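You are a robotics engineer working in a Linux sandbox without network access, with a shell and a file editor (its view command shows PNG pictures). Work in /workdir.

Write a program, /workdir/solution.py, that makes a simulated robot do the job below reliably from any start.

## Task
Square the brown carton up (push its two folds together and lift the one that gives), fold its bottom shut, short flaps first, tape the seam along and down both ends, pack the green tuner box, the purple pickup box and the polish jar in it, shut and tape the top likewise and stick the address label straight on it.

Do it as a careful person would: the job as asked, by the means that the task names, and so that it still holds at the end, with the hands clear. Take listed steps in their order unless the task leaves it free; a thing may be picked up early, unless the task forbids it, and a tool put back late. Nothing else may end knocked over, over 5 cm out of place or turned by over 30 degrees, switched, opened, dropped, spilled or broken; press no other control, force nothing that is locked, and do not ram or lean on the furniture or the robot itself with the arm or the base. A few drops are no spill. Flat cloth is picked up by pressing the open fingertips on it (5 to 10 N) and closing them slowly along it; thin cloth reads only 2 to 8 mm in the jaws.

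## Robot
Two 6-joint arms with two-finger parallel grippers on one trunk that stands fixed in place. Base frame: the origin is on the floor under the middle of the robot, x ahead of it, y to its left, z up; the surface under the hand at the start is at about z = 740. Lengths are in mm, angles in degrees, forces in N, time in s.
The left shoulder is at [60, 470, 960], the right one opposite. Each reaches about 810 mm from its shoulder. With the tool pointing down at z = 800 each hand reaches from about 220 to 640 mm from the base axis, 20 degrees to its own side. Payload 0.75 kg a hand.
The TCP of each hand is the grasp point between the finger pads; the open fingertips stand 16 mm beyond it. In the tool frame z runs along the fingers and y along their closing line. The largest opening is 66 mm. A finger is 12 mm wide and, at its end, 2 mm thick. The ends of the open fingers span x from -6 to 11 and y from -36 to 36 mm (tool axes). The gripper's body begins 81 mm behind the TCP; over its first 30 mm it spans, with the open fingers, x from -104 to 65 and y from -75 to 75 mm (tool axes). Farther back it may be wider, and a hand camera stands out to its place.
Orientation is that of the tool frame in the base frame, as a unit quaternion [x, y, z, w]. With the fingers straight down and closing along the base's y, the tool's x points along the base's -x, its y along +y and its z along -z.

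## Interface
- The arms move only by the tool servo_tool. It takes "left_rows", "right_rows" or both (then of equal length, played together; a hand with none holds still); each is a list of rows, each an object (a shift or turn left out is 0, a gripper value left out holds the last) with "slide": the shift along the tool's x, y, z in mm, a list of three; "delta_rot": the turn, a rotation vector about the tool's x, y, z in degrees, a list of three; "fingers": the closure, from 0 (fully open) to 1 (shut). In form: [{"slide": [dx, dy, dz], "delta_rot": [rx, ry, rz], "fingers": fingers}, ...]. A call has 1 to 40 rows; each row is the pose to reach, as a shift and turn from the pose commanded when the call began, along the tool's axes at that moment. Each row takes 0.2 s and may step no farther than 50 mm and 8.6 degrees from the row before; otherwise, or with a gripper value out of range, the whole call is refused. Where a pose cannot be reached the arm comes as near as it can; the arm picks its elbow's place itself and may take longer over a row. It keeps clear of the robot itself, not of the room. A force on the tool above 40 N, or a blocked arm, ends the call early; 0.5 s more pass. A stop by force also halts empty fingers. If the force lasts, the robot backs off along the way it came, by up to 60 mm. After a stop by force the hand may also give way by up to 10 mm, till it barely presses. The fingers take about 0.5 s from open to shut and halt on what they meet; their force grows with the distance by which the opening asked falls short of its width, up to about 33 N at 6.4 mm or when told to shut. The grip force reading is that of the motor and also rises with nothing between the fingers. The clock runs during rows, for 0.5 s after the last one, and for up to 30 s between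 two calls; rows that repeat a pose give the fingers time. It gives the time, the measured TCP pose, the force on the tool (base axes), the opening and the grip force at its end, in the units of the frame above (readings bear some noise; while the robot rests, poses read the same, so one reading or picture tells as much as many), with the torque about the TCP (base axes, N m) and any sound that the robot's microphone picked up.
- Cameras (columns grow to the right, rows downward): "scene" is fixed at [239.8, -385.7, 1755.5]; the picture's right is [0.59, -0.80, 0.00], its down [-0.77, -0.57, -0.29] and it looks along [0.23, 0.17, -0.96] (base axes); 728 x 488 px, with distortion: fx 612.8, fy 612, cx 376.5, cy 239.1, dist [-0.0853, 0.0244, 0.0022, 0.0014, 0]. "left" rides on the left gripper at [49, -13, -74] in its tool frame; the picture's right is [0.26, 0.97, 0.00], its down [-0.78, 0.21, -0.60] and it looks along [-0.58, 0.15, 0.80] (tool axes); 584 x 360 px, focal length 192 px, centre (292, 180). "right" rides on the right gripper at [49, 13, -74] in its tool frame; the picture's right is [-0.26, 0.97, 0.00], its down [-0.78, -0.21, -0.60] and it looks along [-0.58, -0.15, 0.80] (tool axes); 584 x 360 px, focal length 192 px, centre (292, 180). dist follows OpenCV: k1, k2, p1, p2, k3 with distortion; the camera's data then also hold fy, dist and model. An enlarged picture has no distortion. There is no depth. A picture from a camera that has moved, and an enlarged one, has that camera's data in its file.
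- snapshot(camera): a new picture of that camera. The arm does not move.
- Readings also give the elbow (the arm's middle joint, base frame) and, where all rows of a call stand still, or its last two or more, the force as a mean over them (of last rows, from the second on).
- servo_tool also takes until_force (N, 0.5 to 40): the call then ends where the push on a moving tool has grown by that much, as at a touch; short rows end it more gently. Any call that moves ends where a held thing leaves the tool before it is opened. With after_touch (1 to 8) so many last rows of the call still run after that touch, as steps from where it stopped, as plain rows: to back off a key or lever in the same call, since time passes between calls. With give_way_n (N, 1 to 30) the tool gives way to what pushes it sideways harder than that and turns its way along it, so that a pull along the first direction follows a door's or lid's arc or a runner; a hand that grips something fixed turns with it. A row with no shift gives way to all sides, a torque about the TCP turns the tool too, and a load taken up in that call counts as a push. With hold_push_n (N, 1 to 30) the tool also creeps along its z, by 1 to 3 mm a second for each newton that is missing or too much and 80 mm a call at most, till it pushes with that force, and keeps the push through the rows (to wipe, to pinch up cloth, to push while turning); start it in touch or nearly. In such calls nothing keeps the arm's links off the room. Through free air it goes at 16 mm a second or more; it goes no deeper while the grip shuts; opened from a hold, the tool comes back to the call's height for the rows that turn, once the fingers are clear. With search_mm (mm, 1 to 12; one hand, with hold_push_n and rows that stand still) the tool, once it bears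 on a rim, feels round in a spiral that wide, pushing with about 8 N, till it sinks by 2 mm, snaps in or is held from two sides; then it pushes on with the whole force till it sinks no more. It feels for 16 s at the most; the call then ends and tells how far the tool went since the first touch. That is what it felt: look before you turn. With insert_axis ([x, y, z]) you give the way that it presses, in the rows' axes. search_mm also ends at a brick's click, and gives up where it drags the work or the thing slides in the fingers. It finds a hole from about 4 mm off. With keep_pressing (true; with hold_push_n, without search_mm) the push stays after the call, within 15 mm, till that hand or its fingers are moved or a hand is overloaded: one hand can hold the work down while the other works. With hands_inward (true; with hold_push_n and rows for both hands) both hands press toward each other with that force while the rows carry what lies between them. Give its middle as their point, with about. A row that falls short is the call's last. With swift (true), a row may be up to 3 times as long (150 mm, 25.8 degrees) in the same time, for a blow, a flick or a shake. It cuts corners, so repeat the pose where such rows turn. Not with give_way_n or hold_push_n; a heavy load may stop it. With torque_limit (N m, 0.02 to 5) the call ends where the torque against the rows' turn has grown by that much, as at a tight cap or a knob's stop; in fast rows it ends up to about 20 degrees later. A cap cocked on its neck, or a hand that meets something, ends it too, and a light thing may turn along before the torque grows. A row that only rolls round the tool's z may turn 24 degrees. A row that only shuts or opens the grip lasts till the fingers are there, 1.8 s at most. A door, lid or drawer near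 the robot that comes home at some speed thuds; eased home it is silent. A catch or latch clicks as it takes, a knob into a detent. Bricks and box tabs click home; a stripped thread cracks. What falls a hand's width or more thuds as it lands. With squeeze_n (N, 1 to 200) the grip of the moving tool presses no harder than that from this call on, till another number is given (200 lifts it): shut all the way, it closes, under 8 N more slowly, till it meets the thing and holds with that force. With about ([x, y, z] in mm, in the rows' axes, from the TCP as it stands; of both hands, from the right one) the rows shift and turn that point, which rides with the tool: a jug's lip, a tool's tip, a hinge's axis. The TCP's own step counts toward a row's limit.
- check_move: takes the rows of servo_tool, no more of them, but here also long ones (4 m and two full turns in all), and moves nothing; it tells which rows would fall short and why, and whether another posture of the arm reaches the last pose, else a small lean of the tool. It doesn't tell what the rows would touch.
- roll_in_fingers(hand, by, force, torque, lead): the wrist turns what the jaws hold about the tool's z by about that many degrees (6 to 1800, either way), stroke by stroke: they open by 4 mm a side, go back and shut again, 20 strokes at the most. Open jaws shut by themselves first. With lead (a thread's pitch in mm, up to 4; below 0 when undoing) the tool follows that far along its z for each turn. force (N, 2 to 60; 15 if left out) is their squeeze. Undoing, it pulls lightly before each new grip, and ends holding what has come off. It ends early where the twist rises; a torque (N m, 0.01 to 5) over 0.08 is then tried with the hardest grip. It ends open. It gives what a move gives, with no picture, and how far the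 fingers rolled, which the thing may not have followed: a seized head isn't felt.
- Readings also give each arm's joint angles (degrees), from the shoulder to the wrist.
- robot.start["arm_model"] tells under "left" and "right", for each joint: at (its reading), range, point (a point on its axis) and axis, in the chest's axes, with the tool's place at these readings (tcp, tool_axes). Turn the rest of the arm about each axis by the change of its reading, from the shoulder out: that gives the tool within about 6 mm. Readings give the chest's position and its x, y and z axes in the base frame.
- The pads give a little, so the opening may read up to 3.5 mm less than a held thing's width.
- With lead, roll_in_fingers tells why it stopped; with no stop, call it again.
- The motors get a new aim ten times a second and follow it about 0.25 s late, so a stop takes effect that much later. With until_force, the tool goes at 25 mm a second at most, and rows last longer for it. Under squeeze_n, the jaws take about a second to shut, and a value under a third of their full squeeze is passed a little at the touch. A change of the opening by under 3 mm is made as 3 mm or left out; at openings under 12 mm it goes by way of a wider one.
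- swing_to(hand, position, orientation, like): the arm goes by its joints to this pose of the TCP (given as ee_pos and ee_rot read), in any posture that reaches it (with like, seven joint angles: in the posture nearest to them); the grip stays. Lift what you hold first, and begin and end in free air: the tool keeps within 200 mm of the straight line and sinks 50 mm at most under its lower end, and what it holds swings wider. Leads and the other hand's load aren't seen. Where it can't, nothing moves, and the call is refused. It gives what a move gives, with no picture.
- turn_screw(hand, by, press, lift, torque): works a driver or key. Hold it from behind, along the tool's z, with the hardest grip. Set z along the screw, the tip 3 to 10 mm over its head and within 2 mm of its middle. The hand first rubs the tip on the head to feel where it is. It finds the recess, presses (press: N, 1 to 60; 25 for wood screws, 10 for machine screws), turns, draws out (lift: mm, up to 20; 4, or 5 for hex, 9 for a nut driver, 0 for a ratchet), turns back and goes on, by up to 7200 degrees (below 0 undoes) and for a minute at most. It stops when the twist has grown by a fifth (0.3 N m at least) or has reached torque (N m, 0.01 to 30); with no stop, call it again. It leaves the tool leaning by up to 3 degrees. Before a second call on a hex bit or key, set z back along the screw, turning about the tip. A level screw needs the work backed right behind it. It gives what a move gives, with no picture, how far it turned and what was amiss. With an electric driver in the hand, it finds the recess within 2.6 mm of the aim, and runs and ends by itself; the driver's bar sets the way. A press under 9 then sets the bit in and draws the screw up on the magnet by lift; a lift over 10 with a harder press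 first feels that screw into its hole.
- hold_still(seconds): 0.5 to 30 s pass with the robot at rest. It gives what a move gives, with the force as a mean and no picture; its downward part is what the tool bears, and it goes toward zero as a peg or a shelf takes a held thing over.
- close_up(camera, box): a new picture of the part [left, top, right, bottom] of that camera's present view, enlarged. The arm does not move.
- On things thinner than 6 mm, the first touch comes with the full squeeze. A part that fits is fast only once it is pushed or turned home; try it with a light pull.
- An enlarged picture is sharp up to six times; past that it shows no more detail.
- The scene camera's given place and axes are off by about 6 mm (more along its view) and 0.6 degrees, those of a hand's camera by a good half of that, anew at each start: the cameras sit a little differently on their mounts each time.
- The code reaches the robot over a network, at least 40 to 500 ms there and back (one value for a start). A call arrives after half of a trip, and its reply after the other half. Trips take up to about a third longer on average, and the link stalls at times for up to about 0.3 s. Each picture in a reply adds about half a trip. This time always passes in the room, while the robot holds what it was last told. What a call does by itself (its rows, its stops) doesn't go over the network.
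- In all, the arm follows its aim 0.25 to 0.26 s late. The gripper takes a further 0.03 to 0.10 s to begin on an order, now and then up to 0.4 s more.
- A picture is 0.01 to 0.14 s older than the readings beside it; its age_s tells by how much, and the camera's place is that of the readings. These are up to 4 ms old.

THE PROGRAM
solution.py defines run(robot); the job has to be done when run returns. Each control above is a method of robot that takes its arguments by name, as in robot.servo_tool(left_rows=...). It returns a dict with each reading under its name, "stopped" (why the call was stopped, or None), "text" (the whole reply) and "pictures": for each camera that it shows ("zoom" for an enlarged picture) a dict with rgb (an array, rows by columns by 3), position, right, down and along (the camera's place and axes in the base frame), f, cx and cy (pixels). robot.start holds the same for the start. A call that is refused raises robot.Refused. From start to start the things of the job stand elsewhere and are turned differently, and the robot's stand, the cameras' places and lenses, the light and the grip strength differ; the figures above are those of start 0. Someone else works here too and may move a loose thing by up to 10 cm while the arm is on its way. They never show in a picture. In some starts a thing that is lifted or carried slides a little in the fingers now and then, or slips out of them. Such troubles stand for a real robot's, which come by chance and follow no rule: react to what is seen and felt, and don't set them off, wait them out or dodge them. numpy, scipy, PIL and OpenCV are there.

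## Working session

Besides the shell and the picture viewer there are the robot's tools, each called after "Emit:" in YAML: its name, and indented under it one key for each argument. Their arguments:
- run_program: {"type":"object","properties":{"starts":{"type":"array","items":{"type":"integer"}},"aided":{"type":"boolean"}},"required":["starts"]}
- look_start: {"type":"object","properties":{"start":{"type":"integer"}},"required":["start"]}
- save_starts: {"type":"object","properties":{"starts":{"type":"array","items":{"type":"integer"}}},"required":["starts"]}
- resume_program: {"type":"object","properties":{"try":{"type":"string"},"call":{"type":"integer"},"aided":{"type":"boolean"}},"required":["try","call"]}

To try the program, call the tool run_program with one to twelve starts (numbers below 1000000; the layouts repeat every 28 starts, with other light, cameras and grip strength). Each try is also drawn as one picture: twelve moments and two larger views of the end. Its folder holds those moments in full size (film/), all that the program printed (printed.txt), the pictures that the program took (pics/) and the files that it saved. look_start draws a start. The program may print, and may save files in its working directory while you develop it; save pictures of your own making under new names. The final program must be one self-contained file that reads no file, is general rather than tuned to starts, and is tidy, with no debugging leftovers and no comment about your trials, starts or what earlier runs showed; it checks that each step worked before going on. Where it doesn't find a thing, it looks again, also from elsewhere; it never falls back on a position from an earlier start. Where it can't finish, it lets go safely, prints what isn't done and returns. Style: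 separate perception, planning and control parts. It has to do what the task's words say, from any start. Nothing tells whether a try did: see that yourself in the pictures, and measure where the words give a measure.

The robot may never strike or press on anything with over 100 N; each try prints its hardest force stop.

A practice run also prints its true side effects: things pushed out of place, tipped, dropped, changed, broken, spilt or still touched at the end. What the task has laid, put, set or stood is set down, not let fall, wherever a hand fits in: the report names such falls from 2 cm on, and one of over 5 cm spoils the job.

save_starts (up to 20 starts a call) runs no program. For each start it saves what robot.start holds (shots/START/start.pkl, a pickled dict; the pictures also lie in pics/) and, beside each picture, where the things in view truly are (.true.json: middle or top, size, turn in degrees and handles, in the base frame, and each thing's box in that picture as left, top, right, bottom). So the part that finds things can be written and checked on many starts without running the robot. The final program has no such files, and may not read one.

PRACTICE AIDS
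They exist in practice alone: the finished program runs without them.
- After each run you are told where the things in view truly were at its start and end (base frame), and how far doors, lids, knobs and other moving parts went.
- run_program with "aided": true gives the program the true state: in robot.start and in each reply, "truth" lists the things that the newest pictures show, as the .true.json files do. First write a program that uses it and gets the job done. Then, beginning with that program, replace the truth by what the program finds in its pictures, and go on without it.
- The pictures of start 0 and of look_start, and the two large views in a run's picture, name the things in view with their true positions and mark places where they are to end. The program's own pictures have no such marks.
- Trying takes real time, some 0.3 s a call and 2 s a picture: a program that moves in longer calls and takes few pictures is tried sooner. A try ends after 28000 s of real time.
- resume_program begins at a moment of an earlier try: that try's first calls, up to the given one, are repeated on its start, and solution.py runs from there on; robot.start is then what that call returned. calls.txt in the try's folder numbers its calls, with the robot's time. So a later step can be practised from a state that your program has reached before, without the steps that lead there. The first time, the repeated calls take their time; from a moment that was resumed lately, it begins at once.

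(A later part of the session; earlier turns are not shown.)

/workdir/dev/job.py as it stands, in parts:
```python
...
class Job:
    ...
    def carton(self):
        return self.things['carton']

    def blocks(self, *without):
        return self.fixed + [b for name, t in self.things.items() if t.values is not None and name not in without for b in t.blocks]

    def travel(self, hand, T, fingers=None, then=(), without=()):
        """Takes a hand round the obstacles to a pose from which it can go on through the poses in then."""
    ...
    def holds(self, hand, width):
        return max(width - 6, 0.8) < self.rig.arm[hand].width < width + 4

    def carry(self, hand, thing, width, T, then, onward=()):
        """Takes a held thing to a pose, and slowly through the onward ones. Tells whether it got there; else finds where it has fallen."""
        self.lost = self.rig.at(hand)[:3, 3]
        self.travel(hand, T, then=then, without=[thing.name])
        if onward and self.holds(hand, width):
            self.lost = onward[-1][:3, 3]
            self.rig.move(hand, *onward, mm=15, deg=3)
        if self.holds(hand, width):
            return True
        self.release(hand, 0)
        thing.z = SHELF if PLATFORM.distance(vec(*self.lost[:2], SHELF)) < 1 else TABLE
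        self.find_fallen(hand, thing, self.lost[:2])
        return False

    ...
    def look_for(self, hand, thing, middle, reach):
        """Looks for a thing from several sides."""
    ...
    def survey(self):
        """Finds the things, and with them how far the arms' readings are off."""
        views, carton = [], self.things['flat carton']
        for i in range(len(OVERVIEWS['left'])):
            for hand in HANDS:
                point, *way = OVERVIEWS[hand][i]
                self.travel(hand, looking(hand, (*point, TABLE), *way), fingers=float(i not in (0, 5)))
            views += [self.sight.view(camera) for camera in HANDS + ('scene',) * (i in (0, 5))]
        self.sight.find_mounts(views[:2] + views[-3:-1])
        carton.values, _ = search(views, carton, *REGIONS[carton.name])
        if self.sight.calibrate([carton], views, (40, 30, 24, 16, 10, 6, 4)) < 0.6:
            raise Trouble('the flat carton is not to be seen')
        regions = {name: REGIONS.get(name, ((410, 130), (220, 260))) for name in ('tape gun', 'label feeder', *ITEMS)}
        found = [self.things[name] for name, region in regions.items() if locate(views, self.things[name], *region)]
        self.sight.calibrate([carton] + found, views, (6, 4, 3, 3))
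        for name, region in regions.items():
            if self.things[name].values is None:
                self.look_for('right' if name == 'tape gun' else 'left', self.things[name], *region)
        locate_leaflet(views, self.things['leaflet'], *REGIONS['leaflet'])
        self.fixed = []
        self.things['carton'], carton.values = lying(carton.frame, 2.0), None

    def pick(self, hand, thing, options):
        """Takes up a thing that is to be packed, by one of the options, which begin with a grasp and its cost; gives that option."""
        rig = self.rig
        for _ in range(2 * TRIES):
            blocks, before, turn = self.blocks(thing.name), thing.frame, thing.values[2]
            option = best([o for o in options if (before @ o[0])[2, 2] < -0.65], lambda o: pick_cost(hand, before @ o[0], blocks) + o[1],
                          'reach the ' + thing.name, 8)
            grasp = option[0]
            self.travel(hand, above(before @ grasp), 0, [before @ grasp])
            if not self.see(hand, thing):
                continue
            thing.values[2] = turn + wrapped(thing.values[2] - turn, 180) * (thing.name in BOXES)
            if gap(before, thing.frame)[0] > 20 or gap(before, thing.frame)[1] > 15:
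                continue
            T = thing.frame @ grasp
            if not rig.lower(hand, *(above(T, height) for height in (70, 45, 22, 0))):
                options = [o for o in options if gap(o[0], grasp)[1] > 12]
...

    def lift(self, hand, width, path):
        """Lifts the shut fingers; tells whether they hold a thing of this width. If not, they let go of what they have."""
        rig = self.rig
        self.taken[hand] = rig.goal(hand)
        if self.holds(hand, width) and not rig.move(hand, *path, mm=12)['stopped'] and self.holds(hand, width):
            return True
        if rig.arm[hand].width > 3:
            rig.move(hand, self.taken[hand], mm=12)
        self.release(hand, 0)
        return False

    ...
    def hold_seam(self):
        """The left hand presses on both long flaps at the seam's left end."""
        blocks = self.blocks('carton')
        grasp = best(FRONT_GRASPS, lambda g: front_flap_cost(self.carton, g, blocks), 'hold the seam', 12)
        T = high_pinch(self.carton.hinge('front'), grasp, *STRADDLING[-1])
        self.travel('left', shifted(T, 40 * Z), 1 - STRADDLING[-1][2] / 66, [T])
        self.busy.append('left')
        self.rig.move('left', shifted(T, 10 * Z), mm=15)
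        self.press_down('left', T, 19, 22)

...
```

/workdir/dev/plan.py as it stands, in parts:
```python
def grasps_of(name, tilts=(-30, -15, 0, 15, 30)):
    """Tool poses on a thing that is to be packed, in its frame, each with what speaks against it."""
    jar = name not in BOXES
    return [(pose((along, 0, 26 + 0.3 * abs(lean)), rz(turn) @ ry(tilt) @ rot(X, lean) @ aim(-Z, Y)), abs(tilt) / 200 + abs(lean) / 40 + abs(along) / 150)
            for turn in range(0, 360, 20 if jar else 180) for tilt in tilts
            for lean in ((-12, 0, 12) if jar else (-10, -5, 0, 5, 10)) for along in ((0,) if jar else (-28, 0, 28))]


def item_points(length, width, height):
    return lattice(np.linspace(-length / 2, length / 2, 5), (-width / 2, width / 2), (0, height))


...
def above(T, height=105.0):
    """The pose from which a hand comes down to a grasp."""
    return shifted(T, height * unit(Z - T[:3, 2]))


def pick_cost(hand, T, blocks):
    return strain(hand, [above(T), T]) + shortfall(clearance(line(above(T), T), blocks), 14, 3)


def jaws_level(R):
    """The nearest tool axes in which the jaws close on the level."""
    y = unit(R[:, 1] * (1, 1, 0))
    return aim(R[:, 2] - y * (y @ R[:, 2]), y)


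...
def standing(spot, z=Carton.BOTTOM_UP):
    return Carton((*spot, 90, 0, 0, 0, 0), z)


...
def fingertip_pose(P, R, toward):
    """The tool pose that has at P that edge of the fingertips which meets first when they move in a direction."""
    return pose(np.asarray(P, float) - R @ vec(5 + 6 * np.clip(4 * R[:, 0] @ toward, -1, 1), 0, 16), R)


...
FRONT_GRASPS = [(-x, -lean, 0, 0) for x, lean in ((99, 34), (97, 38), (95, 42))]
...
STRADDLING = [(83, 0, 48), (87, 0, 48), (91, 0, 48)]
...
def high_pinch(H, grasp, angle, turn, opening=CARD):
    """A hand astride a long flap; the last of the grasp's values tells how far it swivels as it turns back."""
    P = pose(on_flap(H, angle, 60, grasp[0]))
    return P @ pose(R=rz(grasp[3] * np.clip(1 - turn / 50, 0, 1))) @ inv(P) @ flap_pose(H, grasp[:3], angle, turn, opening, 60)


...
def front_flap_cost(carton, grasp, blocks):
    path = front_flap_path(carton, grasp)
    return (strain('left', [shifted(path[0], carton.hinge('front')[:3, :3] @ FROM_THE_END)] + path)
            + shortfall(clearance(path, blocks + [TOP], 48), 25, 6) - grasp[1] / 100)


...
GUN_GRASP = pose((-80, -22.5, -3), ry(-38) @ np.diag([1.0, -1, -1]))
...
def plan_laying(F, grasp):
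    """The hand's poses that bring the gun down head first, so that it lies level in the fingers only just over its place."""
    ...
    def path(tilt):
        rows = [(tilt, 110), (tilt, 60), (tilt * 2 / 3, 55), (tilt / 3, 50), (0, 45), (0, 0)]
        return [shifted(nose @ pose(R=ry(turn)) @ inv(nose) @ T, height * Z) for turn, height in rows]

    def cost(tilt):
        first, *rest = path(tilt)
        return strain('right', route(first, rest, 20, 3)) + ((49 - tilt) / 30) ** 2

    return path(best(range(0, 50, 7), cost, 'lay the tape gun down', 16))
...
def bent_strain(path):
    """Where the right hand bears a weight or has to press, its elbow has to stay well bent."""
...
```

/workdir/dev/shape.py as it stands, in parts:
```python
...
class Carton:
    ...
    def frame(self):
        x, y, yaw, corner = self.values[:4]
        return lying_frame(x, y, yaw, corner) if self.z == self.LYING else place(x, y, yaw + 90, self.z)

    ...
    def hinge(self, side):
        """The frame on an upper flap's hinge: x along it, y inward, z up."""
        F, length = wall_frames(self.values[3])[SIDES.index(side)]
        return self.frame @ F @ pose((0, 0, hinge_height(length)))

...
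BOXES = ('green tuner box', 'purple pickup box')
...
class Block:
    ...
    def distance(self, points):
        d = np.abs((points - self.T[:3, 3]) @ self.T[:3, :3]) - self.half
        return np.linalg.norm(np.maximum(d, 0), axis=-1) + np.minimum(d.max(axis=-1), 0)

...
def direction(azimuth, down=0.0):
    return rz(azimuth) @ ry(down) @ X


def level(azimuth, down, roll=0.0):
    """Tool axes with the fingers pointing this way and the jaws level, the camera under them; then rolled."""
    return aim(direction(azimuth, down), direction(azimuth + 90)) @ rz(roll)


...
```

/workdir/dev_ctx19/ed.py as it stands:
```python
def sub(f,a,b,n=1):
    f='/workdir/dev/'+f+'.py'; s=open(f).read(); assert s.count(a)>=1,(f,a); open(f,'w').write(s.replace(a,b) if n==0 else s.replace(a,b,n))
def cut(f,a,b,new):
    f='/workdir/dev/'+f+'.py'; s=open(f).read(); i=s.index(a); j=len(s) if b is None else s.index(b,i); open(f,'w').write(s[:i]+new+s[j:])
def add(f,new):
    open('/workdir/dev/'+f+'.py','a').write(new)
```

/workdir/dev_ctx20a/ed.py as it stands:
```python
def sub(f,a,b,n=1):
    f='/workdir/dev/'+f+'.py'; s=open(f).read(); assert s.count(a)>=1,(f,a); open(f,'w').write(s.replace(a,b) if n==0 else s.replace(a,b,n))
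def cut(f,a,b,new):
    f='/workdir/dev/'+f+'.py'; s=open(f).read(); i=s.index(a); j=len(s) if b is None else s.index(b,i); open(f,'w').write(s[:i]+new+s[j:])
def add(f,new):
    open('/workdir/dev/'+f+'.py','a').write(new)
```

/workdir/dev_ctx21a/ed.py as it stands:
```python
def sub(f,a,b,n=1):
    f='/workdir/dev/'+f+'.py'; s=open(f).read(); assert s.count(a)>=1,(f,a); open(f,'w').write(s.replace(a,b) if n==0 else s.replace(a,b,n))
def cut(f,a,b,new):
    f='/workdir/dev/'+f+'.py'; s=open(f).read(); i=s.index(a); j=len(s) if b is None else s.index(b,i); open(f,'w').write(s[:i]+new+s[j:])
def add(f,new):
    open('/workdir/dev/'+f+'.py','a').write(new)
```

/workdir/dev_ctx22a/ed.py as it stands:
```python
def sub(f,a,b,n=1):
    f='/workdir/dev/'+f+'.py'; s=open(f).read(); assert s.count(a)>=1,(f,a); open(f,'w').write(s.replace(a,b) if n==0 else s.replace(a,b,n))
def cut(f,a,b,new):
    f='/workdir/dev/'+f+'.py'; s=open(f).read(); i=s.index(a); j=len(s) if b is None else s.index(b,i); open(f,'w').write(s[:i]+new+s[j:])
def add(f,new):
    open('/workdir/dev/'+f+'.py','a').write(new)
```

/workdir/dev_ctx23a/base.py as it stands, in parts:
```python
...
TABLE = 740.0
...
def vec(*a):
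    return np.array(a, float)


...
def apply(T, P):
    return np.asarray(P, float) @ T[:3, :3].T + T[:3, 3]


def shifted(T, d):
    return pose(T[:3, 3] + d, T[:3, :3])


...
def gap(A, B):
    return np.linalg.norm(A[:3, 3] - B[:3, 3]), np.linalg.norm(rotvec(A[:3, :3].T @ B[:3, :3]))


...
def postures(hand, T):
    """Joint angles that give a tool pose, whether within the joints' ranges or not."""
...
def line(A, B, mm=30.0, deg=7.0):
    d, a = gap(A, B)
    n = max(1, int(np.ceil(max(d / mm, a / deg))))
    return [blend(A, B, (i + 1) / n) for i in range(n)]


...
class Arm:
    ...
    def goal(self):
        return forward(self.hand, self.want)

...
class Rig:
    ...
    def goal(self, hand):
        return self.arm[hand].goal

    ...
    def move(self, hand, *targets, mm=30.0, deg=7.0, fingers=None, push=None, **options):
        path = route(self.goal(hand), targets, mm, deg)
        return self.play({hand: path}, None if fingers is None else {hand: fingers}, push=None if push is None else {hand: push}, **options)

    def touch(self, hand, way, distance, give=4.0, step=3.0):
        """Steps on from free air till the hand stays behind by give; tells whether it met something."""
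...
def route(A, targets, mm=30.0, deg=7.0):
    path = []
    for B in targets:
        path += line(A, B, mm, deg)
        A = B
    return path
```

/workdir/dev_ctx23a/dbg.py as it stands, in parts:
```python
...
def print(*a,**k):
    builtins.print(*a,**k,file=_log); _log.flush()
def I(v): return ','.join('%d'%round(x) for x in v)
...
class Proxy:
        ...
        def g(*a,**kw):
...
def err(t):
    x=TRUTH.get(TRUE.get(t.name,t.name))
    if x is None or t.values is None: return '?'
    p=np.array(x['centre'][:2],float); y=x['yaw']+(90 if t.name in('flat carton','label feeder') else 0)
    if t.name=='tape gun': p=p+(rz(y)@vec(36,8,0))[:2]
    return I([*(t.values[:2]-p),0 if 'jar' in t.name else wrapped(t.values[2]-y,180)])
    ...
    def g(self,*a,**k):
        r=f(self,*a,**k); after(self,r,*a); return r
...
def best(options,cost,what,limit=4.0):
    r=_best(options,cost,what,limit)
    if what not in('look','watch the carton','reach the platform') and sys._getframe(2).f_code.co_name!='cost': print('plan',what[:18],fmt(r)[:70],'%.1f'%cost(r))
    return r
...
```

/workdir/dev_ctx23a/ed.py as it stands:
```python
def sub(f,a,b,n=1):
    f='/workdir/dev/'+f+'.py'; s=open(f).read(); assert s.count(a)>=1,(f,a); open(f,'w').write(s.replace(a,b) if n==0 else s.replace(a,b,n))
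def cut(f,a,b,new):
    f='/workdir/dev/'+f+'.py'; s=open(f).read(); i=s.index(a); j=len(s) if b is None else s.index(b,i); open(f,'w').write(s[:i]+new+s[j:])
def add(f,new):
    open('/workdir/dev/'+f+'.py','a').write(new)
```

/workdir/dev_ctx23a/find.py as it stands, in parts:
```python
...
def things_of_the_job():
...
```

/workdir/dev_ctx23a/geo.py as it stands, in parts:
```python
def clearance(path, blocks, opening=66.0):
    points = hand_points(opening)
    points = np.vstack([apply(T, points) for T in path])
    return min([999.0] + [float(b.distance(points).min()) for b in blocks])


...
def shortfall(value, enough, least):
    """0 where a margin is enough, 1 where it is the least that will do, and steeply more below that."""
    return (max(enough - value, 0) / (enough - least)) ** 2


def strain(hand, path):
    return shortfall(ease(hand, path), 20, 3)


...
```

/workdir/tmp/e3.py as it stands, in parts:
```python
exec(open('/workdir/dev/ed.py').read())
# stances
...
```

```bash
cd /workdir; cat runs/10[0-7]_start*/log.txt runs/09*_start*/log.txt 2>/dev/null| grep "^plan reach the [gp]" | awk '{printf "%s %.0f\n",$4,$NF*2}' | sort | uniq -c | awk '{printf "%s:%s=%s  ",$2,$3/2,$1}'; echo; sed -n '/^def reaching/,/^def on_flap/p;/^def plan_sliding/,/^def plan_sw/p;/^def plan_work/,/^BALANCE/p;/^def front_flap_path/,/^def plan_spreading/p' dev/plan.py; grep -n "^TOP\|^PLATFORM\|^POST\|^ITEMS\|^BOXES" -A1 dev/shape.py; grep -v "^plan\|press\|HAND" runs/107_start241/log.txt | sed -n '/INJECT/,$p' | cut -c1-200 | head -60
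```

```text
green:0=54  green:0.5=10  green:5=1  green:5.5=2  green:1=27  green:1.5=11  green:2.5=2  green:3=2  green:3.5=1  green:4=3  green:4.5=3  polish:0=68  polish:5.5=4  polish:1=42  purple:0=81  purple:0.5=3  purple:1=40  purple:1.5=2  
def plan_sliding(here, F, point):
    """The right hand's open fingertips on a point of the carton, as that is slid from here to F."""
    grasps = [pose(np.add(point, 16 * Z), level(a, 90)) for a in range(0, 360, 30)]
    return {'right': best(grasps, lambda g: strain('right', [above(here @ g), here @ g, F @ g]), 'slide the carton')}


def plan_swivelling(here, F, blocks):
def reaching(U, point, way, toward=-Z):
    """A hand with its fingertips at a point of the frame U; way gives the fingers' azimuth, their slope and their roll."""
    return U @ fingertip_pose(point, level(*way), toward)


def on_flap(H, angle, height, along=0.0):
def front_flap_path(carton, grasp):
    """The outline of the left hand's way as it folds the front flap; it ends with a fingertip on either side of the seam."""
    return [high_pinch(carton.hinge('front'), grasp, *row) for row in [(a, a) for a in range(0, 60, 12)] + FLATTENING[1::2] + STRADDLING[-1:]]


def front_flap_cost(carton, grasp, blocks):
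    path = front_flap_path(carton, grasp)
    return (strain('left', [shifted(path[0], carton.hinge('front')[:3, :3] @ FROM_THE_END)] + path)
            + shortfall(clearance(path, blocks + [TOP], 48), 25, 6) - grasp[1] / 100)


def plan_spreading(hand, carton, side, blocks):
def plan_work(z, blocks, near):
    """The place where both hands can fold and tape the standing carton."""
    def cost(spot):
        carton = standing(spot, z)
        total = shortfall(room_for(carton, blocks), 40, 12) + shortfall(spot[0], 410, 380) + np.hypot(*np.subtract(spot[:2], near)) / 600
        for part in (lambda: min(back_flap_cost(carton, grasp, blocks) for grasp in BACK_GRASPS), lambda: pressing_cost(carton), lambda: tape_cost(carton),
                     lambda: min(front_flap_cost(carton, grasp, blocks) for grasp in FRONT_GRASPS),
                     lambda: min(holding_cost(carton, grasp, blocks) for grasp in BACK_HOLDS)):
            total += part() if total < 8 else 4
        return total

    spot = best([(x, y, turn) for x in (380, 400, 420, 440) for y in range(-220, -90, 20) for turn in (30, 37, 44, 51, 58)], cost, 'find room to work', 12)
    return spot


BALANCE = pose((0, 0, 24))
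108:ITEMS = {'green tuner box': (115.0, 50.0, 34.0), 'purple pickup box': (90.0, 52.0, 38.0), 'polish jar': (52.0, 52.0, 42.0)}
109:BOXES = ('green tuner box', 'purple pickup box')
110-FEEDER, LABEL = (120.0, 118.0, 75.0), (46.0, 76.0, 0.4)
--
158:PLATFORM = Block(pose((-120, 0, SHELF - 200)), (600, 1180, 400))
159:POST = Block(pose((-250, 0, 1200)), (240, 240, 800))
160:TOP = Block(pose((600, 0, TABLE - 100)), (900, 2400, 200))
161-
INJECT inject
   see #204 0.87 398,-200,30,88,1,-1,52,-1 err -5,-1,0,0
   see #209 0.88 397,-201,30,88,1,-1,51,-1 err -5,-2,0,1
   see #216 0.52 0.63 0.25 401,-198,30,86,1,-1,51,-3 err -7,1,0,-1
[pull_square] #219 t=406 | L 434,-85,996 lag 0,0,1 F 16,-20,2 w 2 | R 480,-295,993 lag -1,0,-5 F -9,1,3 w 2
     ~  C 328,-241,877 y-59.0 t90; wall 87; Blrfb 58,0,-1,0; Tlrfb 0,0,-,2
[fold_right] #223 t=415 | R 432,-222,1040 lag 3,1,3 F 0,0,-6 w 56
     ~  C 325,-236,877 y-60.0 t90; wall 87; Blrfb 56,50,-1,0
   see #228 0.89 398,-194,30,87,1,-3,51,-1 err -6,1,0,0
   see #237 0.79 397,-195,29,88,2,-4,51,0 err -7,-1,-1,1
   follow #245 0.78 398,-195,29,86,2,-4,51,0 err -6,-1,-1,-1
   ease 3,-2,4 8
[fold_left] #252 t=455 | L 430,-86,922 lag 3,-2,4 F 5,-6,10 w 40
     ~  C 326,-240,878 y-61.0 t90; wall 87; Blrfb 110,50,-1,0
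   ease 5,-2,8 4
   follow #260 0.51 398,-195,29,86,100,-4,51,0 err 2,-2,1,-1
   follow #265 0.86 389,-187,26,88,100,-4,100,0 err -5,0,-1,0
[pin_right] #265 t=465 | R 400,-286,918 lag 3,0,1 F 1,2,11 w 0
     ~  C 314,-225,876 y-63.0 t90; wall 87; Blrfb 109,108,-1,0; Tlrfb 1,-,0,0
   ease 4,-1,8 3
[bend_back] #269 t=472 | L 420,-81,934 lag 3,-1,0 F -1,2,7 w 4
   follow #274 0.53 389,-187,26,88,92,0,92,50 err -11,5,-6,0
[take_over] #276 t=479 | R 464,-250,969 lag 1,-1,-2 F 7,-1,3 w 3
[hand_over] #277 t=483 | L 356,-21,1018 lag 0,-2,2 F 1,1,-7 w 26 | R 461,-250,966 lag 2,-2,-3 F 7,0,8 w 3
     ~  C 319,-238,881 y-56.0 t90; wall 87; Blrfb 86,89,-1,56
   see #282 0.42 0.63 0.73 388,-195,33,92,92,1,92,49 err -6,-3,-1,4
   follow #291 0.53 388,-195,33,92,90,1,90,90 err -7,-2,-1,4
[fold_long] #295 t=505 | L 326,-130,957 lag 0,0,0 F -2,3,1 w 49
     ~  C 321,-240,876 y-57.0 t90; wall 90; Blrfb 90,90,63,90; Tlrfb 0,0,-,2
     ~ close_flaps done #300 t=510 cpu 19: C 330,-228,877 y-61.0 t90; wall 88; Blrfb 88,88,53,52; Tlrfb 0,0,-1,-
   see #305 0.65 0.80 0.79 402,-187,29,89,90,90,90,90 err -5,-1,0,0
[take_gun] #314 t=538 | R 566,-447,1034 lag 1,0,1 F -13,4,-6 w 22
     ~  C 329,-226,878 y-61.0 t90; wall 88; Blrfb 88,88,53,52; Tlrfb 0,-,-1,3
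   gunfit 0,0,1 0,-2,0 0.00
   gunfit 0,0,0 0,-4,0 0.60
  gun #324 U0 -135,1,-45 phi -43 lag 0,-1,-1 w 22
  gun #325 U0 -127,0,-44 phi -44 lag -7,1,0 w 22
  gun #326 U8 -130,2,-43 phi -43 lag -5,-1,-2 w 22
  gun #327 U12 -131,2,-43 phi -43 lag -4,-1,-2 w 22
  gun #328 U12 -113,0,16 phi -46 lag -16,3,-4 w 22
  gun #329 U12 -150,-1,-41 phi -43 lag 1,-1,-5 w 22
  gun #330 U16 -135,-1,-45 phi -43 lag 0,1,0 w 22
  gun #331 U16 -120,0,-40 phi -45 lag -12,2,0 w 22
  gun #332 U24 -119,3,-41 phi -45 lag -13,2,0 w 22
  gun #333 U28 -119,3,-41 phi -45 lag -13,2,1 w 22
  gun #334 U28 -112,0,16 phi -46 lag -17,3,-5 w 22
  gun #335 U28 -148,-1,-42 phi -43 lag 0,-1,-5 w 22
  gun #336 U32 -135,1,-46 phi -43 lag 0,-1,0 w 22
  gun #337 U32 -119,0,-41 phi -45 lag -13,3,-1 w 22
  gun #338 U40 -119,2,-41 phi -45 lag -12,1,1 w 22
  gun #339 U44 -123,2,-42 phi -45 lag -10,0,0 w 22
  gun #340 U44 -115,2,13 phi -45 lag -15,2,-3 w 22
  gun #341 U44 -148,0,-43 phi -43 lag 0,-2,-4 w 22
FAILED x_tape #341 Trouble('the tape would not catch') start_tape:2414 < lay_tape:2487 < tape:2501 < x_tape:2880 < run:2750
     ~ end C 323,-169,876 y-59.0 t90; wall 90; Blrfb 87,87,34,50
[end] #342 t=576 | L 321,-120,939 lag 5,-9,17 F -2,3,4 w 48 | R 538,-401,981 lag 1,1,-4 F 2,0,1 w 22
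```

```bash
cd /workdir; cp -r dev dev_ctx24a; python3 - <<'E'
exec(open('/workdir/dev/ed.py').read())
sub('job',"""            self.rig.move(hand, *onward, mm=15, deg=3)
""","""            if self.rig.move(hand, *onward, mm=12, deg=2)['stopped'] and self.holds(hand, width):
                self.rig.move(hand, onward[-1], mm=8, deg=1.5)
""")
sub('plan',"""        first, *rest = path(tilt)
        return strain('right', route(first, rest, 20, 3)) + ((49 - tilt) / 30) ** 2
""","""        first, *rest = path(tilt)
        return bent_strain([first] + route(first, rest, 20, 3)) + ((49 - tilt) / 30) ** 2
""")
sub('job',"""                          'reach the ' + thing.name, 8)
            grasp = option[0]
""","""                          'reach the ' + thing.name, 20)
            grasp = option[0]
            if thing.name in BOXES and thing.z == TABLE and clearance(line(above(before @ grasp), before @ grasp), blocks) < 2:
                self.draw_clear(hand, thing)
                continue
""")
sub('job',"""    def lift(self, hand, width, path):
""","""    def draw_clear(self, hand, thing):
        \"\"\"Presses on a box that stands too near something else for the fingers, and draws it away.\"\"\"
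        rig = self.rig
        T, shift = plan_drawing(hand, thing, self.blocks(thing.name))
        self.travel(hand, above(T), 1, [T, shifted(T, shift)])
        rig.move(hand, above(T, 10), mm=15)
        rig.touch(hand, -Z, 24, 3)
        rig.move(hand, rig.goal(hand), push=-4 * Z)
        rig.move(hand, shifted(rig.goal(hand), shift), mm=6)
        rig.move(hand, shifted(rig.goal(hand), 15 * Z), above(rig.goal(hand)), push=0 * Z)
        self.look_for(hand, thing, thing.values[:2] + shift[:2], 100)

    def lift(self, hand, width, path):
""")
sub('plan',"""def jaws_level(R):
""","""def plan_drawing(hand, thing, blocks):
    \"\"\"Shut fingertips on the top of a box, and the shift that draws it away from its neighbours.\"\"\"
    points = apply(thing.frame, item_points(*thing.size))

    def room(shift):
        return min(b.distance(points + shift).min() for b in blocks)

    def cost(T):
        return strain(hand, [above(T), T, shifted(T, shift)]) + shortfall(clearance(line(above(T), T), blocks, 0), 20, 5)

    shift = max((length * direction(a) for a in range(0, 360, 30) for length in (40, 60)),
                key=lambda s: 3 * min(room(s / 4), 5) + min(room(s), 50) - np.hypot(*(thing.values[:2] + s[:2] - ITEM_REGION[0])) / 10)
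    top = (*points.mean(0)[:2], points[:, 2].max())
    return best([fingertip_pose(top, level(a, slope), -Z) for a in range(0, 360, 30) for slope in (90, 75, 60)], cost, 'draw a box clear'), shift


def jaws_level(R):
""")
sub('plan',"""def grasps_of(name, tilts""","""ITEM_REGION = ((410, 130), (220, 260))


def grasps_of(name, tilts""")
sub('job',"REGIONS.get(name, ((410, 130), (220, 260)))","REGIONS.get(name, ITEM_REGION)")
sub('job',"""        grasp = best(FRONT_GRASPS, lambda g: front_flap_cost(self.carton, g, blocks), 'hold the seam', 12)
        T = high_pinch(self.carton.hinge('front'), grasp, *STRADDLING[-1])
""","""        T = best([high_pinch(self.carton.hinge('front'), grasp, *STRADDLING[-1]) for grasp in FRONT_GRASPS],
                 lambda T: strain('left', [shifted(T, 40 * Z), T]) + shortfall(clearance([T], blocks, 48), 25, 6), 'hold the seam', 12)
""")
E
./all.sh; cat > tmp/q.py <<'E'
np.set_printoptions(precision=0,suppress=True,linewidth=200)
import time
for spot in ((407,-225,37),(420,-217,44),(400,-200,30),(380,-230,20),(430,-230,45)):
    c=standing(spot)
    print(spot,[(round(front_flap_cost(c,g,[]),1),round(strain('left',[shifted(T,40*Z),T]),1)) for g in FRONT_GRASPS for T in [high_pinch(c.hinge('front'),g,*STRADDLING[-1])]])
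T=things_of_the_job(); g=T['tape gun']
for v in [(704,-593,4),(660,-600,10),(620,-680,17),(480,-680,2),(450,-490,10)]:
    g.values=vec(*v); p=plan_laying(g.frame,GUN_GRASP); print(v,'%.0f'%gap(p[0],p[-1])[1],postures('right',p[0])[0])
f=T['label feeder']; f.values=vec(626,122,-3); b=T['green tuner box']
for v in [(523,150,60),(515,125,90),(530,200,80),(600,215,0),(490,120,0),(500,60,100),(590,30,10)]:
    b.values=vec(*v); blocks=f.blocks
    opts=grasps_of(b.name)+[(g, cost + 3) for g, cost in grasps_of(b.name, (-45, 45))]
    o=min(opts,key=lambda o:pick_cost('left',b.frame@o[0],blocks)+o[1]); G=b.frame@o[0]
    t=time.time(); P,s=plan_drawing('left',b,blocks); t=time.time()-t
    b.values[:2]+=s[:2]; o2=min(pick_cost('left',b.frame@o[0],blocks)+o[1] for o in opts)
    print(v,'cost %.1f clr %.0f'%(pick_cost('left',G,blocks)+o[1],clearance(line(above(G),G),blocks)),'shift',s,'z',P[:3,2]*100,'clr %.0f'%clearance(line(above(P),P),blocks,0),'after %.1f'%o2,'%.1fs'%t)
E
python3 dev/t9.py "$(cat tmp/q.py)" | grep -v "^plan"
```

```text
(407, -225, 37) [(49.3, np.float64(0.9)), (49.4, np.float64(0.0)), (49.4, 0.0)]
(420, -217, 44) [(49.3, 49.0), (49.4, np.float64(0.2)), (49.4, 0.0)]
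(400, -200, 30) [(np.float64(0.4), 0.0), (0.4, 0.0), (0.4, 0.0)]
(380, -230, 20) [(0.6, np.float64(0.0)), (0.4, 0.0), (0.4, 0.0)]
(430, -230, 45) [(49.3, 49.0), (49.4, 49.0), (49.4, np.float64(0.7))]
(704, -593, 4) 14 [-18.  37.  64.  13.  58. 148.]
(660, -600, 10) 21 [-19.  35.  62.   9.  69. 148.]
(620, -680, 17) 21 [-30.  37.  58.  13.  74. 130.]
(480, -680, 2) 42 [-29.  25.  65.  -2.  93. 149.]
(450, -490, 10) 49 [ -4.  16.  77.  -3.  97. 165.]
(523, 150, 60) cost 3.3 clr -3 shift [-52.  30.   0.] z [ 43.  25. -87.] clr 10 after 0.0 0.0s
(515, 125, 90) cost 5.9 clr -11 shift [-60.   0.   0.] z [ 43.  25. -87.] clr 17 after 0.0 0.0s
(530, 200, 80) cost 0.2 clr 15 shift [-60.   0.   0.] z [ 50.   0. -87.] clr 24 after 0.0 0.0s
(600, 215, 0) cost 3.9 clr -6 shift [-30.  52.   0.] z [ 25. -43. -87.] clr 21 after 0.0 0.0s
(490, 120, 0) cost 0.1 clr 30 shift [-60.   0.   0.] z [ 26.   0. -97.] clr 39 after 0.0 0.0s
(500, 60, 100) cost 0.7 clr 14 shift [-52.  30.   0.] z [ 50.   0. -87.] clr 39 after 0.0 0.0sTraceback (most recent call last):
  File "/workdir/dev/t9.py", line 39, in <module>
    exec(sys.argv[1])
    ~~~~^^^^^^^^^^^^^
  File "<string>", line 14, in <module>
  File "<string>", line 1145, in plan_drawing
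  File "<string>", line 2834, in best
  File "<string>", line 1098, in best
Trouble: no way to draw a box clear
```

```bash
cd /workdir; cat mk.py all.sh; sed -n 60,174p dev/dbg.py | cut -c1-220; sed -n 1,30p dev/base.py; for f in shape eye find geo plan; do echo "== $f"; sed -n 1,6p dev/$f.py | cut -c1-160; done
```

```text
#!/usr/bin/env python3
"""mk.py stage,stage,... [extra files] [@try_start:stage] [-v] -> solution.py"""
import sys,glob,pickle,base64
files='base shape eye find geo plan job dbg'.split(); res=None; tail=''
for a in sys.argv[2:]:
    if a.startswith('@'): res=a[1:].split(':')
    elif '=' in a:
        n,st=a.split('='); tail+='BY_START[%r]=%r\n'%(tuple(pickle.load(open('/workdir/shots/%s/start.pkl'%n,'rb'))['left_ee_pos']),st.split(','))
    elif a=='-v': tail+='VERBOSE=True\n'
    else: files.append(a)
src='\n\n'.join(open('/workdir/dev/'+a+'.py').read() for a in files)+'\nSTAGES=%r\n'%sys.argv[1].split(',')+tail
if res:
    t,s=res[0].split('_'); d='/workdir/runs/%03d_start%s'%(int(t),s); best=None
    with open(d+'/states.pkl','rb') as f:
        try:
            while True:
                st=pickle.load(f)
                if st['name']==res[1].rstrip('1') and not (best and res[1].endswith('1')): best=st
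        except EOFError: pass
    print('resume',d,'state n',best['n'],'first call',open(d+'/calls.txt').readline().strip())
    src+='RESUME=%r\n'%base64.b64encode(pickle.dumps(best))
open('/workdir/solution.py','w').write(src)
compile(src,'solution.py','exec')
#!/bin/bash
./mk.py survey,clear_table,square_up,stand_up,close_flaps,tape,turn_over,pack,close_flaps,tape,label "$@"; ./names.py | grep -E "UNDEF|unknown attrs: \{"
def dump(name):
    j=JOB; d={k:v for k,v in j.__dict__.items() if k not in('rig','sight','things','views')}
    import io
    st=dict(name=name,n=j.rig.robot.n,arms={h:a.__dict__ for h,a in j.rig.arm.items()},optics=j.sight.optics.__dict__,things={k:(t.values,t.z) for k,t in j.things.items()},job=freeze(d),truth=TRUTH)
    pickle.dump(st,_states); _states.flush()
def freeze(x):
    if isinstance(x,dict): return {k:freeze(v) for k,v in x.items()}
    if isinstance(x,list): return [freeze(v) for v in x]
    if type(x).__name__ in('Block','Carton'): return ('obj',type(x).__name__,x.__dict__)
    return x
def thaw(x):
    if isinstance(x,dict): return {k:thaw(v) for k,v in x.items()}
    if isinstance(x,list): return [thaw(v) for v in x]
    if isinstance(x,tuple) and len(x)==3 and isinstance(x[0],str) and x[0]=='obj':
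        o=object.__new__(globals()[x[1]]); o.__dict__.update(x[2]); return o
    return x
def restore(robot,st):
    global JOB
    JOB=j=Job(Proxy(robot))
    if st:
        for h in HANDS: j.rig.arm[h].__dict__.update(st['arms'][h])
        j.sight.optics.__dict__.update(st['optics']); j.__dict__.update(thaw(st['job'])); TRUTH.update(st['truth']); j.rig.robot.n=st['n']
        for k,(v,z) in st['things'].items(): j.things[k].values,j.things[k].z=v,z
    return j
def run(robot):
    j=restore(robot,pickle.loads(base64.b64decode(RESUME)) if RESUME else None)
    for name in BY_START.get(tuple(robot.start['left_ee_pos']),STAGES):
        t=time.process_time()
        try: (globals()[name](j) if name.startswith('x_') else getattr(j,name)())
        except Exception as e:
            print('FAILED',name,'#%d'%j.rig.robot.n,repr(e),' < '.join('%s:%d'%(f.name,f.lineno) for f in traceback.extract_tb(e.__traceback__)[::-1][:5])); truth('end'); show('end')
            builtins.print('FAILED',name,repr(e))
            if type(robot).__name__=='Mock': raise
            return
        if name=='survey': print('  err',' '.join('%s %s'%(k[:5],err(t)) for k,t in j.things.items() if 'carton' not in k),'carton',true_carton(),'|',j.rig.arm['left'].offset,j.rig.arm['right'].offset)
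        truth('%s done #%d t=%.0f cpu %.0f:'%(name,j.rig.robot.n+1,j.rig.reply['t'],time.process_time()-t)); dump(name)
_moves=open('moves.pkl','wb'); _drive=Rig.drive
def _d(self,joints,*a,**k):
    r=_drive(self,joints,*a,**k)
    for h in joints:
        A=self.arm[h]
        if not r['stopped']: pickle.dump(dict(h=h,want=A.want,drag=A.drag,q=A.q,read=A.read,cmd=A.order(A.want,A.drag,A.push),push=A.push,F=A.force,w=A.width,n=self.robot.n,step=joints[h][-1]-joints[h][-2] if len(joints[
    return r
Rig.drive=_d

def true_carton():
    t=TRUTH.get('brown carton'); c=JOB.carton
    if t is None or t['n']<JOB.rig.robot.n-4: return '?'
    p=np.array(t['centre'],float); yaw=t['yaw']+90
    w=TRUTH.get('right wall') or TRUTH.get('left wall'); a=w['now']
    if c.z!=Carton.LYING: p=p+rz(yaw)@vec(88.5*np.sin(np.radians(a)),-85*np.cos(np.radians(a)),0)*(1 if c.z==Carton.BOTTOM_UP else -1)
    return I([*(c.values[:2]-p[:2]),wrapped(c.values[2]-yaw,180),c.values[3]-a])
_fit_carton=fit_carton; LAST=[]
def fit_carton(*a,**k):
    r=_fit_carton(*a,**k); LAST.append('%.2f'%r[1]); return r
_see=Job.see_carton
def see(self,*a,**k):
    LAST.clear()
    try: return _see(self,*a,**k)
    finally: print('   see #%d'%self.rig.robot.n,*LAST,I(self.carton.values),'err',true_carton())
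Job.see_carton=see

def keep(name,views,*extra):
    with open('keep_%s.pkl'%name,'ab') as f: pickle.dump(([{k:(v.__dict__ if k=='optics' else v) for k,v in w.__dict__.items() if k not in('scores','tones')} for w in views],extra),f)
AIDED=lambda: bool(TRUTH)
def wrap(name,after,cls=Job):
    f=getattr(cls,name)
    def g(self,*a,**k):
        r=f(self,*a,**k); after(self,r,*a); return r
    setattr(cls,name,g)
def fmt(x):
    if isinstance(x,(tuple,list)): return '('+' '.join(fmt(v) for v in x)+')'
    if isinstance(x,dict): return fmt(list(x.values()))
    if isinstance(x,np.ndarray): return I(x[:3,3]) if x.shape==(4,4) else I(x.ravel()[:8])
    return '%.3g'%x if isinstance(x,(float,int)) else str(x)
_best=best
def best(options,cost,what,limit=4.0):
    r=_best(options,cost,what,limit)
    if what not in('look','watch the carton','reach the platform') and sys._getframe(2).f_code.co_name!='cost': print('plan',what[:18],fmt(r)[:70],'%.1f'%cost(r))
    return r
_nearest=nearest
def nearest(hand,T,q):
    r=_nearest(hand,T,q); d=gap(forward(hand,r),T)
    if d[0]>3 or d[1]>2: print('   nearest',hand,I(d),I(r))
    return r
for _n,_h in dict(lift_fold=(),bend_corners=('right',),pull_square=(),fold_right=('right',),pin_right=('right',),fold_left=('left',),hand_over=(),fold_long=('left',),steady=('left',),take_gun=('right',)).items():
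    wrap(_n,lambda j,r,*a,n=_n,h=_h:(show(n,*h),AIDED() and truth()))
wrap('ease_off',lambda j,r,h:print('   ease',I(j.rig.arm[h].lag),'%.0f'%-j.rig.arm[h].push[2]))
wrap('bend_back',lambda j,r,*a:show('bend_back','left'))
wrap('take_over',lambda j,r,*a:show('take_over','right'))
wrap('put',lambda j,r,h,*a:show('put',h))
wrap('press_down',lambda j,r,h,*a:print('   press',h[0],I(j.rig.arm[h].lag),'%.0f'%-j.rig.arm[h].push[2]))
wrap('follow_carton',lambda j,r,*a:(print('   follow #%d'%j.rig.robot.n,*LAST[-1:],I(j.carton.values),'err',true_carton())))
def show_gun(j,r,U,*a):
    rig=j.rig; A=rig.arm['right']; g=inv(U)@A.at@inv(j.on_gun)
    print('  gun #%d U%s %s phi %.0f lag %s w %.0f'%(rig.robot.n,I([(U-j.carton.seam)[:3,3]@U[:3,0]]),I(apply(g,ROLLER)),np.degrees(np.arctan2(-g[0,0],-g[2,0])),I(A.lag@U[:3,:3]),A.width),*re.findall('rip|snap',''.join(r
wrap('roll',show_gun)
_fit_gun=fit_gun
def fit_gun(views,hand,grasp):
    r=_fit_gun(views,hand,grasp); D=r[0]@inv(grasp); D=inv(r[0])@grasp; print('   gunfit',I(D[:3,3]),I(rotvec(D[:3,:3])),'%.2f'%r[1]); return r
_whole=tape_is_whole
def tape_is_whole(views,c):
    U=c.seam; r=_whole(views,c); J=lambda v:I(np.nan_to_num(100*v,nan=-99))
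    print('  TAPE',r,*['%s %s'%(n,J(tape_shown(views,apply(U,lattice((k*123.5,),(0,),np.arange(-4,-70,-8))),U[:3,1],k*U[:3,0]))) for n,k in(('R',-1),('L',1))],'T min',J(tape_shown(views,apply(U,lattice(np.linspace(-114,1
    keep('tape',views,c.values,c.z)
    if type(JOB.rig.robot._r).__name__!='Mock': zoom(apply(U,(125,0,-20)),90,'left'); zoom(apply(U,(-125,0,-20)),90,'right')
    return r

wrap('see_label',lambda j,r,F:print('   label #%d'%j.rig.robot.n,I(r[0]),'%.2f'%r[1],'at',I(F[:3,3]),'%.0f'%heading(F[:,0]),*[TRUTH.get('address label',{}).get(k) for k in('centre','yaw','tilt')]))
wrap('label',lambda j,r:type(j.rig.robot._r).__name__!='Mock' and zoom(j.carton.seam[:3,3],130))
wrap('carry',lambda j,r,*a:r or print('  LOST',a[1].name,I(j.lost)))
wrap('lower',lambda g,r,*a:r or show('BLOCKED',a[0]),Rig)
_fallen=locate_fallen
def locate_fallen(views,box):
    _fallen(views,box); print('   fallen',box.name,box.size,'on end' if box.stance[2,0]>0.5 else '',err(box))
import copy
import re
from itertools import accumulate

import numpy as np
import cv2
from scipy.optimize import least_squares
from scipy.spatial.transform import Rotation

HANDS = ('left', 'right')
SIDE = {'left': 1.0, 'right': -1.0}
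TABLE = 740.0
X, Y, Z = np.eye(3)


def vec(*a):
    return np.array(a, float)


def unit(v):
    v = np.asarray(v, float)
    return v / np.linalg.norm(v)


def rot(axis, deg):
    return Rotation.from_rotvec(unit(axis) * np.radians(deg)).as_matrix()


def rotvec(R):
    return np.degrees(Rotation.from_matrix(R).as_rotvec())
== shape
def lattice(xs, ys, zs):
    return np.array(np.meshgrid(xs, ys, zs), float).reshape(3, -1).T


def cuboid(size, middle=(0, 0, 0)):
    return lattice(*[(-s / 2, s / 2) for s in size]) + middle
== eye
ERRORS = {'left': vec(1.5, 1, 1, 3, 3, 3, 2.5, 2.5, 5, 0.3, 0.3, 0.3), 'scene': vec(5, 5, 12, 0.6, 0.6, 0.6)}
ERRORS['right'] = ERRORS['left']

# Tests of a colour: weights on log(red/green), log(blue/green) and log(green), each less the table's; the values for 'not' and 'surely'.
COLOURS = {'brown': [((1, -1, 0), 0.07, 0.33)], 'red': [((1, 0.3, 0), 0.3, 0.7)], 'dark': [((0, 0.5, -1), 0.2, 0.7)],
           'white': [((-0.5, 0.5, 1), 0.05, 0.45)],
== find
def fingertip_parts(_):
    """The ends of the open fingers, in the tool frame."""
    return {'dark': [np.vstack([lattice((-1 - 0.16 * d, 10.4 + 0.223 * d), [k * (33 + w) for w in (0, 0.6 + 0.38 * d)], (15.1 - d,))
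                                for d in (0, 36)]) for k in (-1, 1)]}


== geo
def clearance(path, blocks, opening=66.0):
    points = hand_points(opening)
    points = np.vstack([apply(T, points) for T in path])
    return min([999.0] + [float(b.distance(points).min()) for b in blocks])


== plan
ITEM_REGION = ((410, 130), (220, 260))


def grasps_of(name, tilts=(-30, -15, 0, 15, 30)):
    """Tool poses on a thing that is to be packed, in its frame, each with what speaks against it."""
    jar = name not in BOXES
```

```bash
cd /workdir; python3 - <<'E'
exec(open('/workdir/dev/ed.py').read())
sub('plan',"""    return best([fingertip_pose(top, level(a, slope), -Z) for a in range(0, 360, 30) for slope in (90, 75, 60)], cost, 'draw a box clear'), shift
""","""    poses = [fingertip_pose(top, level(a, slope), -Z) for a in range(0, 360, 30) for slope in (90, 75, 60, 45)]
    return best(poses, cost, 'draw a box clear', 8), shift
""")
E
cat > dev/xd.py <<'E'
def x_draw(j):
    if int(j.rig.robot.start['left_ee_pos'][0])%3 and type(j.rig.robot._r).__name__!='Mock': return
    for name in BOXES:
        t=j.things[name]; a=t.values.copy(); j.draw_clear('left',t); print('DRAWN',name,I(a),'->',I(t.values),'err',err(t))
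E
./mk.py survey,x_draw,clear_table,square_up,stand_up,close_flaps,tape,turn_over,pack,close_flaps,tape,label xd; ./names.py | tail -5; (time ./dry.py 5) 2>&1 | tail -5; grep -h "DRAWN\|FAILED" log.txt tmp/log.txt 2>/dev/null
```

```text
unused: _notes run x_draw
unused methods: Job.survey Job.clear_table Job.stand_up Job.close_flaps Job.tape Job.turn_over Job.pack Job.label
unknown attrs: set()
twice: {'locate', 'locate_fallen', 'ERRORS', 'best', 'fit_gun', 'Job', 'tape_is_whole', 'fit_carton', 'STAGES', 'nearest', 'Rig'}
dry ok 5 t=986 cpu 53

real	0m53.381s
user	0m53.461s
sys	0m0.063s
DRAWN green tuner box 544,180,-90 -> 544,180,-90 err ?
DRAWN purple pickup box 436,155,-22 -> 436,155,-22 err ?
```

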